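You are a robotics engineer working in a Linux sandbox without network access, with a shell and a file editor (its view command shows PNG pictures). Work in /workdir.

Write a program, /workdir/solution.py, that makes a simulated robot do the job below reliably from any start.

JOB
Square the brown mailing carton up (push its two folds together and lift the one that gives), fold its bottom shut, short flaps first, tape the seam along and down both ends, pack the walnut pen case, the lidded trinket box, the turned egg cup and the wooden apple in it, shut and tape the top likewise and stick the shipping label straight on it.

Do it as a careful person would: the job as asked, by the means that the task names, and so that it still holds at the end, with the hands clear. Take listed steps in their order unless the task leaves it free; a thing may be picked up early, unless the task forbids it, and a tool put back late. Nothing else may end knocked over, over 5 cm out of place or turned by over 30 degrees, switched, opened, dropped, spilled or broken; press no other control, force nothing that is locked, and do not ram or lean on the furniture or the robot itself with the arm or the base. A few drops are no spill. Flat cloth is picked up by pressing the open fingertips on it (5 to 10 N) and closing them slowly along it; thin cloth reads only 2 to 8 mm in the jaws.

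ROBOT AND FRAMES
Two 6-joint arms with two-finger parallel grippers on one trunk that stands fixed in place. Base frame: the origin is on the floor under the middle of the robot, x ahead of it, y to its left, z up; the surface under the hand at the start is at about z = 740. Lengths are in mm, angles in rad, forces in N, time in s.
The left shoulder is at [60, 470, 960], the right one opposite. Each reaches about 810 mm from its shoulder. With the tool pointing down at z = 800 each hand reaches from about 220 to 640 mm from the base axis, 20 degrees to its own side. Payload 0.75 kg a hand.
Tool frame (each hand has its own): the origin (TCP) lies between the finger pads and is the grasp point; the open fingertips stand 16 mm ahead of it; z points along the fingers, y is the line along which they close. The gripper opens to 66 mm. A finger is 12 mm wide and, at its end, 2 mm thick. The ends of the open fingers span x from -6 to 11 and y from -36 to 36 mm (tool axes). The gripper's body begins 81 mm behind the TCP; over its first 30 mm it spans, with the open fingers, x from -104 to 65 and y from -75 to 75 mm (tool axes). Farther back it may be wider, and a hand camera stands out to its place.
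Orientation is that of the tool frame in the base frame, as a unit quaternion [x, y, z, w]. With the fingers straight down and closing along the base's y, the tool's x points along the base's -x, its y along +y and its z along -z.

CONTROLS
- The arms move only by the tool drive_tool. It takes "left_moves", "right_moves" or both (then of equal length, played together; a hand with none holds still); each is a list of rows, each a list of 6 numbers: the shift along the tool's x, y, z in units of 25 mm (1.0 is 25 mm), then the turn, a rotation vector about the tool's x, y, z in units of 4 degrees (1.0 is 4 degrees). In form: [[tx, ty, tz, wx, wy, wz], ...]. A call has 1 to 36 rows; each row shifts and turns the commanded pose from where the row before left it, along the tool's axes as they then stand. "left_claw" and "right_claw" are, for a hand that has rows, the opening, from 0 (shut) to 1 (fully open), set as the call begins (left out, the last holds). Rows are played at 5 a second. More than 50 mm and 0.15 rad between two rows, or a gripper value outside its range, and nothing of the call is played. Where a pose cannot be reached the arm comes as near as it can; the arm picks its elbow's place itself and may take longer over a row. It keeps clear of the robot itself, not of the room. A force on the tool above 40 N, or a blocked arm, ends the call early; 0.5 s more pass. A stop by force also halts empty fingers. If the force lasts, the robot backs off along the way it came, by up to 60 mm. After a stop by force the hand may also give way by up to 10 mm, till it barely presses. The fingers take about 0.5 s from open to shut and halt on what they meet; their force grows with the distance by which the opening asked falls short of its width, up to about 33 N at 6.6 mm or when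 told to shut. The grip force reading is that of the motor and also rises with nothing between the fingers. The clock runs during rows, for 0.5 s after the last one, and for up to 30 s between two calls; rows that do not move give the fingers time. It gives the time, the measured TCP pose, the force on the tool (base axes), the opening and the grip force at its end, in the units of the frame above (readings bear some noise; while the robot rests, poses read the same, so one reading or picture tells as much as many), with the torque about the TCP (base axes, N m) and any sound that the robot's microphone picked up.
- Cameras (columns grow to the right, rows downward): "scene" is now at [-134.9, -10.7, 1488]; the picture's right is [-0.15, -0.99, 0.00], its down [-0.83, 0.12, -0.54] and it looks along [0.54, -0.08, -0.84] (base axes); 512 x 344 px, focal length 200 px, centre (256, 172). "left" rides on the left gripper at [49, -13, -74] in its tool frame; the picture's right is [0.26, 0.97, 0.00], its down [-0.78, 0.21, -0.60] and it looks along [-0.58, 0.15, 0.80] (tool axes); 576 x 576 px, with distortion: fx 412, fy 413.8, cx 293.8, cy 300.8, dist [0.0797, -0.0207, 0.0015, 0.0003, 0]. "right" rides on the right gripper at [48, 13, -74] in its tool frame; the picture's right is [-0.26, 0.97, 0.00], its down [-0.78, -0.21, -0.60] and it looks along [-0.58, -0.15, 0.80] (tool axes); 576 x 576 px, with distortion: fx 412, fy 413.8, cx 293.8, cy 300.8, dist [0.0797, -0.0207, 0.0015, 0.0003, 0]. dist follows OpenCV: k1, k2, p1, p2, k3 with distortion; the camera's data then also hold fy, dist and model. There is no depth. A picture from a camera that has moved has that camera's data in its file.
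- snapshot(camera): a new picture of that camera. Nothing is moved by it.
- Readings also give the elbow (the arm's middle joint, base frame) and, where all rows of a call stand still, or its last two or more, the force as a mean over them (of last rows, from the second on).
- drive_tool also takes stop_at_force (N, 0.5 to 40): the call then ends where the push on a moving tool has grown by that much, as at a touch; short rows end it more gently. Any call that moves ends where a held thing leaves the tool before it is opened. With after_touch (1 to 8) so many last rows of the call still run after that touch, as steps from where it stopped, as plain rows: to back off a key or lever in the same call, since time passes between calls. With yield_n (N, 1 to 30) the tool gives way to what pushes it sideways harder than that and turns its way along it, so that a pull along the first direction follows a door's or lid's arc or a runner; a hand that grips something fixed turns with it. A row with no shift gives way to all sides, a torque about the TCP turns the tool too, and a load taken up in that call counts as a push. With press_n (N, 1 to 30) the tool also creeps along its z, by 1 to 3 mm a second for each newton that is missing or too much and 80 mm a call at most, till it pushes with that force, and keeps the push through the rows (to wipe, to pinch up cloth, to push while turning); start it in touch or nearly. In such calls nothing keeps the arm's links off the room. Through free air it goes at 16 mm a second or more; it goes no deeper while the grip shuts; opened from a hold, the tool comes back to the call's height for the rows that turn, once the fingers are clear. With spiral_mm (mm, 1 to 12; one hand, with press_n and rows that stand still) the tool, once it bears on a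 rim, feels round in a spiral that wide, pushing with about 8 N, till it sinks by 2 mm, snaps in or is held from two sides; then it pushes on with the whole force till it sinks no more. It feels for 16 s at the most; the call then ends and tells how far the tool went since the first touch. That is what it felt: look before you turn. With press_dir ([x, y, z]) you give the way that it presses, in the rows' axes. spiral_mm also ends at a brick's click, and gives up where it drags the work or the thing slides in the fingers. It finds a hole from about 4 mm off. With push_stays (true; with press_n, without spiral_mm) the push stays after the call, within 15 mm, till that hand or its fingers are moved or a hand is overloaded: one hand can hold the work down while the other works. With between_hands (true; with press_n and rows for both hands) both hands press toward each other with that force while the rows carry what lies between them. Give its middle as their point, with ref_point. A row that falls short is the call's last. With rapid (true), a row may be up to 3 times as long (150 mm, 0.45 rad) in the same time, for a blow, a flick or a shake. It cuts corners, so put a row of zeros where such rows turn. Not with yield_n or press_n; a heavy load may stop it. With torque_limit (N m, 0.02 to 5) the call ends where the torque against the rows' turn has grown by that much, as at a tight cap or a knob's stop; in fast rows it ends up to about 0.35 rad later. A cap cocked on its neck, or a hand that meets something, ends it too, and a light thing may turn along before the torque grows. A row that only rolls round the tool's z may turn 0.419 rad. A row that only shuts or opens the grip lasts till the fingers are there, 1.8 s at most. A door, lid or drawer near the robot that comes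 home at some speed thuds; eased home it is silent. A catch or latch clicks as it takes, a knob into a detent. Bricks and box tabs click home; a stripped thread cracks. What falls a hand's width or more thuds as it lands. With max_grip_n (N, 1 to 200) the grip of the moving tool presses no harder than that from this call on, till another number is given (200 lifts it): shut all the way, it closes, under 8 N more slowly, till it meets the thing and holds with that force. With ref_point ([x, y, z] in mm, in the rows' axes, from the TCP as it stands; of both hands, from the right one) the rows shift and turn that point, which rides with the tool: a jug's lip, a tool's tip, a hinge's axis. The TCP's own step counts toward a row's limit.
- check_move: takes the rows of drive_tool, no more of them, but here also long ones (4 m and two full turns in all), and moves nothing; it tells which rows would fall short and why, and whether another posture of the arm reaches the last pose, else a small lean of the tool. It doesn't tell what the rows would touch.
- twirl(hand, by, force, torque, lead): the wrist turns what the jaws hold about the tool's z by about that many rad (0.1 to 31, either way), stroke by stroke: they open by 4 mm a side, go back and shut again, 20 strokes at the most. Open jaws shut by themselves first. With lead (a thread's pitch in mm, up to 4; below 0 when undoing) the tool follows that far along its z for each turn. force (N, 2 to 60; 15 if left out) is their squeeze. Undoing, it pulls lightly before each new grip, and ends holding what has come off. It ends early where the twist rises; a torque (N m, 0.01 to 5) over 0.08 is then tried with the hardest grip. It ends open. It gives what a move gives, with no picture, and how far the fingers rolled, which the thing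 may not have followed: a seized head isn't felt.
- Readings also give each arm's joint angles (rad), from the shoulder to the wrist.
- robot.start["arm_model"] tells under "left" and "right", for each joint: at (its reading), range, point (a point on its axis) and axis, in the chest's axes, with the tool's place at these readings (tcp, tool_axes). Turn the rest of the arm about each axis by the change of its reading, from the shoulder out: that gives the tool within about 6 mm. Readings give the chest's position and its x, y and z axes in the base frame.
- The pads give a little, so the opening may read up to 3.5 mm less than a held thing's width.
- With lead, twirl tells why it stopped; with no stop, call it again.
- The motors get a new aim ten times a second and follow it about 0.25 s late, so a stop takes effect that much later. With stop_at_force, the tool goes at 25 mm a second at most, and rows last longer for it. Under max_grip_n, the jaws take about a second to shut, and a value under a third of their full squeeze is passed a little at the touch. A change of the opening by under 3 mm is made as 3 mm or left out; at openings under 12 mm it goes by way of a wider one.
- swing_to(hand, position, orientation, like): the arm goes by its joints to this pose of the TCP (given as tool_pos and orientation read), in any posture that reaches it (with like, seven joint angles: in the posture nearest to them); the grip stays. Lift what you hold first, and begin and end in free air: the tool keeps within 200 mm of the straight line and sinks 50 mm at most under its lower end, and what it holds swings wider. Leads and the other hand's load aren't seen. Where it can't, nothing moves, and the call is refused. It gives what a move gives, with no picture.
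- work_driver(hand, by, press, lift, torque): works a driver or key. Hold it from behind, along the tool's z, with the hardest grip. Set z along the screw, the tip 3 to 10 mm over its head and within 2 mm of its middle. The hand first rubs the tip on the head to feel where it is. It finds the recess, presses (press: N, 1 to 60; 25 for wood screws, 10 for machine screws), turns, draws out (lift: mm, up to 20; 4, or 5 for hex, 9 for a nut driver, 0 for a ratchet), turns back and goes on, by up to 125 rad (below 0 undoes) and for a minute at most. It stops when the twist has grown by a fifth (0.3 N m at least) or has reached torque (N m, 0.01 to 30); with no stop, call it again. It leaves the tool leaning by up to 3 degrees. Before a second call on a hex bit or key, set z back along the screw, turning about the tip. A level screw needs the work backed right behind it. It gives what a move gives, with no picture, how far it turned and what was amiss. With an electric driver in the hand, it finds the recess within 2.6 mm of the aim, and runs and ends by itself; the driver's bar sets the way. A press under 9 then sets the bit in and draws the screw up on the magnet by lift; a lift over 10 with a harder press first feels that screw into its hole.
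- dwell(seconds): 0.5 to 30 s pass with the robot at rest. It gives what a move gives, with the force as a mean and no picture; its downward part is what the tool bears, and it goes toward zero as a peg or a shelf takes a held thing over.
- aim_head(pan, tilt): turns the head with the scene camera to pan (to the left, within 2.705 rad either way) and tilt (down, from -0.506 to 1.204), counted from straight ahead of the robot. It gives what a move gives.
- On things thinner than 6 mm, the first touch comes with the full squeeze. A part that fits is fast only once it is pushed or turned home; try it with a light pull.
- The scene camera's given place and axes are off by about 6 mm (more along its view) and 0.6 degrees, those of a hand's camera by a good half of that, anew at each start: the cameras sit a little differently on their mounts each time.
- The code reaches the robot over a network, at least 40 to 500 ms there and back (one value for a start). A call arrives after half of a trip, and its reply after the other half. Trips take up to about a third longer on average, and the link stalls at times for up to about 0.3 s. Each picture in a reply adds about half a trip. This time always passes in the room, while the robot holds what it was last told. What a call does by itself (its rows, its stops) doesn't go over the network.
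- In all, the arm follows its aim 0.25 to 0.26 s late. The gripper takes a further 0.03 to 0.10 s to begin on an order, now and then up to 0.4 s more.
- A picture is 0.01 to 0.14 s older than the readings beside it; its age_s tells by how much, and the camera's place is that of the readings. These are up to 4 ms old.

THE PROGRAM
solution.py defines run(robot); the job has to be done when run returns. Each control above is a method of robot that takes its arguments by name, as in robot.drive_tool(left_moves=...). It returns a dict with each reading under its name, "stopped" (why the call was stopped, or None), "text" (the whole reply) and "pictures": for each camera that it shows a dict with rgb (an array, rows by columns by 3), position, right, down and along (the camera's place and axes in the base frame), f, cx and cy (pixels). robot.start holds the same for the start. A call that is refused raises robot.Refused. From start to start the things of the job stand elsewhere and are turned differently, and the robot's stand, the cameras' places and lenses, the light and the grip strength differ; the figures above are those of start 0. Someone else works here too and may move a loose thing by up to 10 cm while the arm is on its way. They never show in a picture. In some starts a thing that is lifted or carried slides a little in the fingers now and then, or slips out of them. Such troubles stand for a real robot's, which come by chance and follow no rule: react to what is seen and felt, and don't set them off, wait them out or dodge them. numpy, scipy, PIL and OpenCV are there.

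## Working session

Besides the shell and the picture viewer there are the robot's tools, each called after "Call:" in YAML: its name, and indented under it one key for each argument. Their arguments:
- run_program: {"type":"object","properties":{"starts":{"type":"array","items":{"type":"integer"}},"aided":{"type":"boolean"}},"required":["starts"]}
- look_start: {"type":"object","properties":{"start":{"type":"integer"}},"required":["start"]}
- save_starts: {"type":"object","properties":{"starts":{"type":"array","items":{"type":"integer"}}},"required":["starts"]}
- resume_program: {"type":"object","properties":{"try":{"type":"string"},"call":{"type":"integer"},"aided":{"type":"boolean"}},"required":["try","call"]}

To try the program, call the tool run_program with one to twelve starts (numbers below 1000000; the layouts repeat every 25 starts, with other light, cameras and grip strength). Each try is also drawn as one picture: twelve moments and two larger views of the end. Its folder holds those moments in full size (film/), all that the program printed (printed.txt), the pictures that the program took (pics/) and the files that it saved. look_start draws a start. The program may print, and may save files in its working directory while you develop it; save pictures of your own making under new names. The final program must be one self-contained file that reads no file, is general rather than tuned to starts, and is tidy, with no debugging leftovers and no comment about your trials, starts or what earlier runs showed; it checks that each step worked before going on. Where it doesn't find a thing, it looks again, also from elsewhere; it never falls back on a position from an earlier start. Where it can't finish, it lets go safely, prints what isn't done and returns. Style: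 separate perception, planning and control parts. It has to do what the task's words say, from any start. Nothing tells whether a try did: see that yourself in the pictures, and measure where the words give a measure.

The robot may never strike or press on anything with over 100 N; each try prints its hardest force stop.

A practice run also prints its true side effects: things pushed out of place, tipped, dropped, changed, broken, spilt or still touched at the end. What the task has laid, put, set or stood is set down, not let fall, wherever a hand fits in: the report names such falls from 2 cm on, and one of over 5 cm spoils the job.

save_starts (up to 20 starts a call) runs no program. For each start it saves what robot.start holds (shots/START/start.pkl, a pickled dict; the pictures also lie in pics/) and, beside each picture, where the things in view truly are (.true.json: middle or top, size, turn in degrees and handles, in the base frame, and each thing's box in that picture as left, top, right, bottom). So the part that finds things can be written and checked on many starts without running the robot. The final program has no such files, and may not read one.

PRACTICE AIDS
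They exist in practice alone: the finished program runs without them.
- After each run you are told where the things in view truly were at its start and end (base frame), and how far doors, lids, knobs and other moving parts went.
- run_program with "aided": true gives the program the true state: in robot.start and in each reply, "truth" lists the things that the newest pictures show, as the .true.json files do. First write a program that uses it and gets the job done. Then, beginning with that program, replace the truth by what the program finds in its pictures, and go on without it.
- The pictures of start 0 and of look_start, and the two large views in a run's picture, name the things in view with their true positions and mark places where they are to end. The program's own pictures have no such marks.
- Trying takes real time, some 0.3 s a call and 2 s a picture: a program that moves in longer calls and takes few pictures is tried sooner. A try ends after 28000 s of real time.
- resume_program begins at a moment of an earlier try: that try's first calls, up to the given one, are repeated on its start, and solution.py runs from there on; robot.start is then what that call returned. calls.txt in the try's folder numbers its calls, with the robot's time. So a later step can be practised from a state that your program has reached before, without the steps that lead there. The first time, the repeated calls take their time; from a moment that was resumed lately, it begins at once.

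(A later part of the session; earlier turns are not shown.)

```bash
cd /workdir && wc -l src/* && ls runs | tail -20
```

```text
   117 src/10_geometry.py
   110 src/20_arm.py
   170 src/25_things.py
   209 src/30_camera.py
   116 src/32_calibration.py
   173 src/34_finding.py
    94 src/40_paths.py
   175 src/42_routes.py
   153 src/44_poses.py
   369 src/46_planner.py
   247 src/50_control.py
   181 src/60_cell.py
   219 src/62_handling.py
   246 src/64_carton.py
   131 src/66_taping.py
    98 src/70_job.py
  2808 total
061_start7
061_start8
062_start0
063_start0
064_start0
065_start0
066_start0
066_start10
066_start11
066_start2
066_start4
066_start5
066_start6
066_start8
067_start0
067_start10
067_start2
067_start4
067_start6
067_start8
```

```bash
cd /workdir && cat src/64_carton.py src/66_taping.py src/70_job.py
```

```text
# ======================================================================================
# The job: working on the carton
# ======================================================================================


def slide(cell, goal):
    """Turns the flat carton as goal is turned, or else shifts it there, with two fingertips on it."""
    body = cell.body
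    cell.park()
    start = cell.track(slack=24).place
    by = wrap(goal.yaw - start.yaw)
    goal = swung(start, by) if abs(by) > 5 * DEG else Pose(goal.p, start.R)
    way = cell.planner().sliding(start, goal)
    hand = cell.begin(way)
    body.move({hand: way[1]}, 40)
    body.bear_down(hand, 10)
    body.trace({hand: way[2]}, 14, (14, 9), extra=2, press=hand.push)
    body.press({hand: -2 * Z})
    body.move({hand: way[2].backed(60)}, 60, pushes={hand: 0 * Z})
    cell.carton = lying_carton(goal, FLAT_LEAN)


def track_lean(cell):
    """Tracks the lying carton, however far it is opened, and returns its lean in degrees."""
    cell.park()
    shapes = [lying_carton(cell.carton.place, lean * DEG) for lean in (2, 15, 30, 45, 60, 75, 90, 105)]
    return cell.track(slack=30, shapes=shapes).lean / DEG


def open_out(cell):
    """Pushes the carton's folds together and lifts the right one till the short walls stand at 78
    degrees. Returns with both hands on it."""
    body, left, right = cell.body, cell.left, cell.right
    for look in (True, False):
        place, first = cell.carton.place, min(cell.carton.lean / DEG, 77)
        stop, lift = cell.planner().squaring(cell.carton.place, cell.carton.lean / DEG)
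        cell.begin(stop)
        cell.begin(lift)
        if look:
            cell.track(left, right)
    along = place.R[:, 0]

    def raise_fold(leans, push, speed):
        leans = [lean for lean in leans if lean > first - 1]
        if leans:
            diagonal = unit(place.R @ (LONG * X + SHORT * ry(-leans[-1] * DEG)[:, 0]))
            body.move({left: [stop_pose(place, lean) for lean in leans], right: [fold_pose(place, lean) for lean in leans]},
                      speed, rows=4, pushes={left: max(push - 3, 0.8 * push) * along - 8 * Z, right: -push * diagonal})

    def gives():
        for leans, push in (([2], 6), ([2], 13), ([7], 13)):
            raise_fold(leans, push, 20)
        before = right.pose.p
        for lean, push in ((7, 24), (10, 24), (14, 22), (18, 18), (22, 14), (26, 11), (30, 8)):
            raise_fold([lean], push, 15)
        if first > 8 or 8 < (before - right.pose.p) @ along < 45:
            return True
        raise_fold([22, 14, 7, 2], 6, 30)
        return False

    body.move({left: stop_pose(place, first, 8, 15), right: lift[1].shifted(14 * Z)})
    body.settle(left, right)
    body.move({left: stop_pose(place, first, 8), right: lift[1].shifted(2 * Z)}, 40)
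    body.move({left: stop[1], right: lift[1].shifted(-5 * along)}, 20)
    body.settle(right, within=0.6)
    body.press({left: -8 * Z}, 4)
    if not (gives() or gives()):
        body.press({left: 0 * Z, right: 0 * Z}, 5)
        body.move({left: [stop_pose(place, first, 18, 4), stop[0]], right: [lift[1].shifted(8 * along), lift[0]]}, 40)
        raise Failed("neither fold gives")
    raise_fold([35, 40, 45, 50], 5, 40)
    raise_fold([57, 64, 71, 78], 3, 40)


def overfold(cell, last):
    """Goes on from open_out: rolls the right fingers on top of the fold, folds the carton on to
    the lean last (degrees) and lets it spring back."""
    body, left, right, place = cell.body, cell.left, cell.right, cell.carton.place

    def inward(lean, force):
        return {right: -force * place.R @ ry(-lean * DEG)[:, 0]}

    def arc(start, end, count):
        return [overfold_pose(place, lean) for lean in np.linspace(start, end, count)]

    body.move({right: [fold_pose(place, 76, over) for over in (-10, 10, 30, 50)]}, 100, pushes=inward(55, 4))
    body.move({right: arc(79, 79, 1)}, 20, rows=4, pushes=inward(76, 14))
    body.move({right: arc(81, 87, 3)}, 30, pushes=inward(84, 14))
    body.press({left: 0 * Z})
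    body.move({left: [left.aim.shifted(10 * Z - 8 * place.R[:, 0]), left.aim.backed(170)]})
    body.move({right: arc(89, 112, 8)}, 30)
    body.move({right: arc(116, last, 7)}, 40, pushes={right: 0 * Z})
    body.wait(8)
    body.move({right: arc(last, 100, 6) + [fold_pose(place, lean, over).shifted(up * Z) for lean, over, up
                                           in ((90, 45, 4), (75, 35, 12), (70, 35, 70))]}, 40)
    cell.carton = lying_carton(place @ Pose([-20, 0, 0]), SQUARE)


def square_up(cell):
    """Opens the flat carton out and folds it so far over that it springs back to square."""
    lean, fold_to = track_lean(cell), 142
    for _ in range(3):
        if lean < 85:
            open_out(cell)
            overfold(cell, fold_to)
            lean = track_lean(cell)
            fold_to = min(fold_to + (91 - lean) * (lean > 60), 158)
    if abs(lean - 90) > 10:
        raise Failed("the carton doesn't come square")


def stand_up(cell):
    """Stands the lying carton at the place of work, its near end up."""
    body, hand = cell.body, cell.right
    cell.park()
    way = cell.planner().standing_up(cell.track())
    cell.begin(way)
    body.move({hand: way[1:4]}, 80)
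    body.settle(hand)
    body.claw(0, hand)
    if not 0.5 < hand.gap < 9:
        raise Failed("the fingers missed the carton's wall")
    body.move({hand: way[4]}, 60)
    body.move({hand: way[5:-3]})
    body.move({hand: way[-3].shifted(2 * Z)}, 40)
    body.settle(hand)
    body.claw(44, hand)
    cell.carton = way.detail
    body.move({hand: way[-2:]}, 80)
    cell.park()
    cell.track()


def tip_over(cell):
    """Lays the standing carton on its side, its open end toward the robot."""
    body = cell.body
    cell.park()
    ways = {cell.begin(way): way for way in cell.planner().tipping(cell.track())}

    def squeeze(index):
        return {hand: -7 * way.detail[index] for hand, way in ways.items()}

    body.move({hand: way[1].shifted(5 * way.detail[0]) for hand, way in ways.items()}, 60)
    body.settle(*ways)
    body.move({hand: way[1] for hand, way in ways.items()}, 20, rows=8, pushes=squeeze(0))
    body.move({hand: way[2] for hand, way in ways.items()}, 50)
    body.move({hand: way[3:-2] for hand, way in ways.items()}, 70, pushes=squeeze(-1))
    body.move({hand: way[-2] for hand, way in ways.items()}, 30)
    body.move({hand: way[-2].shifted(3 * way.detail[-1]) for hand, way in ways.items()}, 20, rows=6,
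              pushes=dict.fromkeys(ways, 0 * Z))
    cell.carton = cell.carton.placed(TIPPED).over().resting()
    body.move({hand: way[-1] for hand, way in ways.items()}, 60)
    cell.park()
    cell.track()


def spread_flaps(cell):
    """Bends both long flaps out, so that the gripper fits into the carton."""
    body = cell.body
    cell.park()
    ways = {cell.begin(way): way for way in cell.planner().spreading(cell.track(flaps=[0, 2]))}
    body.move({hand: way[1] for hand, way in ways.items()}, 60)
    body.settle(*ways)
    body.trace({hand: way[2:] for hand, way in ways.items()}, most=(6, 10))
    body.move({hand: [way[8], way[6], way[5], way[5].shifted(50 * Z)] for hand, way in ways.items()}, 60,
              pushes=dict.fromkeys(ways, 0 * Z))
    cell.carton = cell.carton.folded(SPREAD)
    cell.park()
    if cell.track(flaps=[0, 2]).flaps[0, ::2].max() > -45 * DEG:
        raise Failed("the flaps don't stay spread")


def raise_flaps(cell):
    """Brings the spread flaps upright again."""
    body = cell.body
    cell.park()
    ways = {cell.begin(way): way for way in cell.planner().raising(cell.track(flaps=[0, 2]))}
    body.move({hand: way[1] for hand, way in ways.items()}, 60)
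    body.settle(*ways)
    body.claw(0, *ways)
    if not all(0.5 < hand.gap < 9 for hand in ways):
        raise Failed("the fingers missed a flap")
    body.trace({hand: way[2:] for hand, way in ways.items()}, most=(6, 8))
    body.move({hand: way[-3] for hand, way in ways.items()}, 60, pushes=dict.fromkeys(ways, 0 * Z))
    body.claw(30, *ways)
    body.move({hand: hand.aim.backed(60) for hand in ways})
    cell.carton = cell.carton.folded(np.array([-9, 0, -9, 0]))
    cell.park()
    if cell.track(flaps=[0, 2]).flaps[0, ::2].min() < -28 * DEG:
        raise Failed("the flaps don't stay up")


def fold_flaps(cell):
    """Folds the short flaps in, and the long ones so far over them that they keep them down."""
    body, left, right = cell.body, cell.left, cell.right
    cell.park()
    carton = cell.track(flaps=[0, 2])
    shut, spread = cell.planner().folding_short(carton)
    cell.begin(spread)
    cell.begin(shut)
    body.settle(left, right)
    body.trace({left: shut.poses, right: spread.poses}, astray=12)
    body.trace({right: [tip_at(carton.pose([0, -22, z]), spread[-1].R) for z in (47, 34)]}, 5)
    body.move({left: [left.aim.backed(25), left.aim.backed(100)]}, pushes={left: 0 * Z})
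    cell.carton.flaps[0, 1::2] = 98 * DEG

    pinch = cell.planner().pinching_long(cell.track())
    cell.begin(pinch)
    body.move({left: pinch[1]}, 60)
    body.settle(left)
    body.claw(0, left)
    if not 0.5 < left.gap < 9:
        raise Failed("the fingers missed the long flap")
    body.trace({left: pinch[2:-2]}, most=(6, 8))
    body.move({right: right.aim.shifted(110 * Z)}, pushes={right: 0 * Z})
    cell.carton.flaps[0, 1:] = np.array([88, 62, 88]) * DEG

    push = cell.planner().pushing_long(cell.track())
    cell.begin(push)
    body.trace({right: push[1:], left: [left.aim] * len(push[1:])}, 8, (12, 9))
    body.move({left: pinch[-2]}, 60, pushes={left: 0 * Z})
    body.claw(16, left)
    body.move({left: pinch[-1]}, 60)
    body.move({right: push[-2:3:-1] + [push[4].backed(110)]}, pushes={right: 0 * Z})
    cell.carton = cell.carton.folded(np.array([50, 88, 38, 88]))
    cell.park(right)

    press = cell.planner().pressing_long(cell.track())
    cell.begin(press)
    body.trace({left: press[1:]}, 9, (8, 10))
    body.move({left: press[-2:1:-1] + [press[2].backed(50)]}, pushes={left: 0 * Z})
    cell.carton = cell.carton.folded(np.array([50, 88, 48, 88]))


def hold_shut(cell):
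    """Presses both long flaps down with the left hand, and leaves it there."""
    body, hand = cell.body, cell.left
    way = cell.planner().holding_shut(cell.track())
    cell.begin(way)
    body.move({hand: way[1]}, 50)
    body.trace({hand: way[2:]}, 7, (6, 16), extra=2, gaps={hand: [66, 50, 38, 34]})
    if (hand.pose.p - way[-1].p)[2] > 7:
        raise Failed("the flaps don't go down")
    cell.carton = Carton(cell.carton.pose, SQUARE, cell.carton.flaps).folded(90)


# ======================================================================================
# The job: tape and label
# ======================================================================================


def run_tape(cell):
    """With the gun in the right hand and the left on the flaps: tapes up the far wall, along the
    seam and down the near wall, and cuts the tape there."""
    body, left, right = cell.body, cell.left, cell.right
    cell.begin(cell.planner().taping(cell.carton))
    carton = cell.track()
    cell.has_slid(right, 3)
    grip = right.held[1].inverse()
    if np.linalg.norm(grip(FINGERTIP * Z) - GUN_GRIP(FINGERTIP * Z)) > 10 or grip.apart(GUN_GRIP)[1] > 32 * DEG:
        raise Failed("the tape gun has slid in the fingers")
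    way = cell.planner().taping(carton, grip)
    ahead, across = -carton.pose.R[:, 0], carton.pose.R[:, 1]
    out, top, (far, rise) = END + ROLLER_RADIUS, LID + ROLLER_RADIUS, way.detail
    right.point = right.held[1](ROLLER)

    def roller():
        return carton.pose.inverse()(right.pose(right.point))

    def tool(*stage):
        return roller_pose(carton, *stage) @ grip

    def roll(stages, press=None):
        for stage in stages:
            right.lean_in(12, 12, press)
            body.move({right: tool(*stage)}, 60, rows=2)

    body.sounds = ""
    body.press({left: left.push * [1, 1, 0] - 16 * Z}, 2)
    for force, low in ((7, 0), (9, -5), (11, -7)):
        roll([(out + 10, 4, far - 15), (out + 6, 2, far), (out + 4, 0, far)])
        roll([(out, low, far)] * 2, force * ahead)
        roll([(out, z, far) for z in (6, 15, 25)], (force - 2) * ahead)
        if "rip" in body.sounds:
            break
        body.move({right: tool(out + 12, 25, far)}, 40, rows=3, pushes={right: 0 * Z})
    else:
        raise Failed("the tape doesn't catch")
    roll([(out, 32, far - 12), (out, 40, 128), (out, 48, 120)], 4 * ahead)
    sideways = right.push @ across * across
    for k in range(10):
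        body.move({right: tool(114, 56 + 2 * k, 115)}, 40, rows=2,
                  pushes={right: (3.5 + 0.4 * k) * ahead + sideways + 2 * Z})
        if roller()[0] < 98:
            break
    else:
        raise Failed("the roller doesn't get over the edge")
    body.move({right: tool(roller()[0], top, 105)}, rows=2, pushes={right: sideways - 4 * Z})
    roll([(85, top, 95), (85, top, 90)], -8 * Z)
    body.press({right: sideways - 8 * Z}, 2)

    body.move({left: left.aim.shifted(30 * Z)}, 40, pushes={left: 0 * Z})
    aside = cell.planner().holding_aside(carton)
    cell.begin(aside)
    body.move({left: aside[1]}, 40)
    body.press({left: -18 * Z}, 4)

    roll([(85, top, 70)] + [(x, top, 50) for x in (85, 65, 35, 0, -35, -65, -90)] + [(-100, top, 40)], -5 * Z)
    right.push[2] = 0
    roll([(-112, 59, rise + 12), (-out - 1, 53, rise + 5)])
    for _ in range(5):
        if roller()[0] > 4 - out:
            roll([(-out - 3, 52, rise + 5)])
    roll([(-out - 1, 40, rise)])
    roll([(-out, z, rise) for z in (32, 20, 6, -4)], -3.5 * ahead)
    for angle in (38, 46, 55, 62, 68):
        if "snap" not in body.sounds:
            roll([(-out, -4, angle)], -3.5 * ahead)
    body.move({right: way[-1]}, 30, pushes={right: 0 * Z})
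    right.point = np.zeros(3)
    body.move({right: way[-1].shifted(60 * Z)}, 50)
    body.press({left: 0 * Z}, 2)
    body.move({left: left.aim.backed(90)})


def check_tape(cell):
    """Looks at the seam and at both ends."""
    cell.park()
    carton = cell.track()
    for end, hand in ((-1, cell.left), (1, cell.right)):
        outward, across = end * carton.pose.R[:, 0], carton.pose.R[:, 1]
        directions = [outward + up * Z + side * across for up in (1.0, 1.5) for side in (0, -0.4, 0.4)]
        cell.begin(cell.planner().viewing([hand.arm], carton.pose([end * (END - 15), 0, LID]), 280, directions,
                                          cell.carton_blocks()))
        view = cell.eyes.view(hand)
        cell.park(hand)
        for points in ([[end * x, 0, LID] for x in range(5, 100, 10)], [[end * END, 0, z] for z in range(24, 46, 4)]):
            share = taped_share(view, carton, points)
            if share is not None and share < 0.5:
                raise Failed("the tape isn't on all of the seam")


def stick_label(cell):
    """Takes the label off its feeder, lays it along the seam and presses it on."""
    body = cell.body
    cell.park()
    cell.track()
    cell.seek(["label"])
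    hand, (take, lay, press) = cell.approach(
        "label", lambda: cell.planner(["label"]).labelling(cell.things["label"], cell.carton))
    body.settle(hand)
    body.move({hand: take[1]}, 40)
    body.settle(hand)
    body.claw(0, hand)
    body.move({hand: take[2]}, 20)
    body.move({hand: take[3]}, 40)
    cell.go(hand, lay.start)
    body.settle(hand)
    body.move({hand: lay[1:-1]}, 20)
    body.settle(hand)

    presser, goal = cell.begin(press), lay.detail
    for x in (38, 10, -15, -40):
        spot = press[1].shifted(goal.R @ [x - 38, 0, 0])
        body.move({presser: spot.shifted(24 * Z)}, 60)
        body.move({presser: spot.shifted(2 * Z)}, 30)
        body.bear_down(presser, 5)
        if x == 38:
            body.claw(lay.gap, hand)
            body.move({hand: hand.aim.shifted(goal.R @ [-25, 0, 2])}, 15)
            body.move({hand: hand.aim.backed(70)})
            cell.park(hand)
        body.move({presser: spot.shifted(24 * Z)}, 30, pushes={presser: 0 * Z})
    body.move({presser: presser.aim.backed(80)})
    cell.park()


# ======================================================================================
# The job: its steps
# ======================================================================================


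class Job:
    def __init__(self, robot):
        self.cell = Cell(robot)

    def steps(self):
        cell = self.cell
        return [("look round", self.look_round),
                ("make room", self.make_room),
                ("square the carton up", lambda: square_up(cell)),
                ("stand it bottom up", lambda: stand_up(cell)),
                ("fold the bottom shut", lambda: fold_flaps(cell)),
                ("tape the bottom", self.tape),
                ("tip the carton over", lambda: tip_over(cell)),
                ("stand it upright", lambda: stand_up(cell)),
                ("spread the flaps", lambda: spread_flaps(cell)),
                *[(f"pack the {name}", lambda name=name: pack(cell, name)) for name in ITEMS],
                ("raise the flaps", lambda: raise_flaps(cell)),
                ("fold the top shut", lambda: fold_flaps(cell)),
                ("tape the top", lambda: self.tape(cell.gun_home)),
                ("stick the label on", lambda: stick_label(cell))]

    def look_round(self):
        cell = self.cell
        cell.calibrate()
        cell.seek(THINGS)
        cell.fixtures, cell.gun_home = STAND + [backdrop(cell.things)], cell.things["tape gun"]

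    def make_room(self):
        """Puts aside what stands in the way, slides the carton to where both hands reach it, and
        fetches the items that would be out of reach behind it."""
        cell, unfetched = self.cell, list(ITEMS)
        for _ in range(8):
            cell.park()
            start = cell.track(slack=24).place
            cell.seek(THINGS)
            places, room, loose = plan_workplace(cell.left.arm, cell.right.arm, cell.fixtures, cell.table, cell.things, start)
            loose += [name for name in ITEMS if name not in loose and intrudes(gun_room(cell), name, cell.things[name])]
            clear(cell, room, loose)
            for place in places:
                slide(cell, place)
            if not places and not loose:
                far = [name for name in unfetched if not cell.planner(ITEMS).packs_from(name, cell.things[name])]
                if not far:
                    return
                unfetched.remove(far[0])
                fetch(cell, far[0], lambda: good_spots(cell, far[0], room), ALL_GRIPS)
        raise Failed("the table doesn't come clear")

    def tape(self, home=None):
        cell = self.cell
        cell.park(cell.right)
        cell.seek(["tape gun"])
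        hold_shut(cell)
        pose = take_gun(cell)
        run_tape(cell)
        cell.park(cell.left)
        lay_gun(cell, home or pose)
        check_tape(cell)

    def recover(self):
        """Lets go of everything and takes the hands out of the way, as far as that can be done."""
        cell = self.cell
        for hand in (cell.right, cell.left):
            for act in (lambda: release(cell, hand), lambda: cell.park(hand), lambda: cell.body.swing(hand, hand.q)):
                for _ in range(2):
                    if self.attempt("let go", act):
                        break

    def attempt(self, what, act):
        try:
            act()
            return True
        except (Failed, self.cell.body.robot.Refused) as trouble:
            print(f"Trouble with the step '{what}': {trouble}.")
            return False

    def do(self, what, step):
        """Tries a step up to four times. False if it can't be done."""
        for _ in range(4):
            if self.attempt(what, step):
                return True
            self.recover()
        return False


def run(robot):
    job = Job(robot)
    steps = job.steps()
    for index, (what, step) in enumerate(steps):
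        if not job.do(what, step):
            print("Not done: " + ", ".join(what for what, _ in steps[index:]) + ".")
            return
    print("The carton is packed, taped and labelled.")
```

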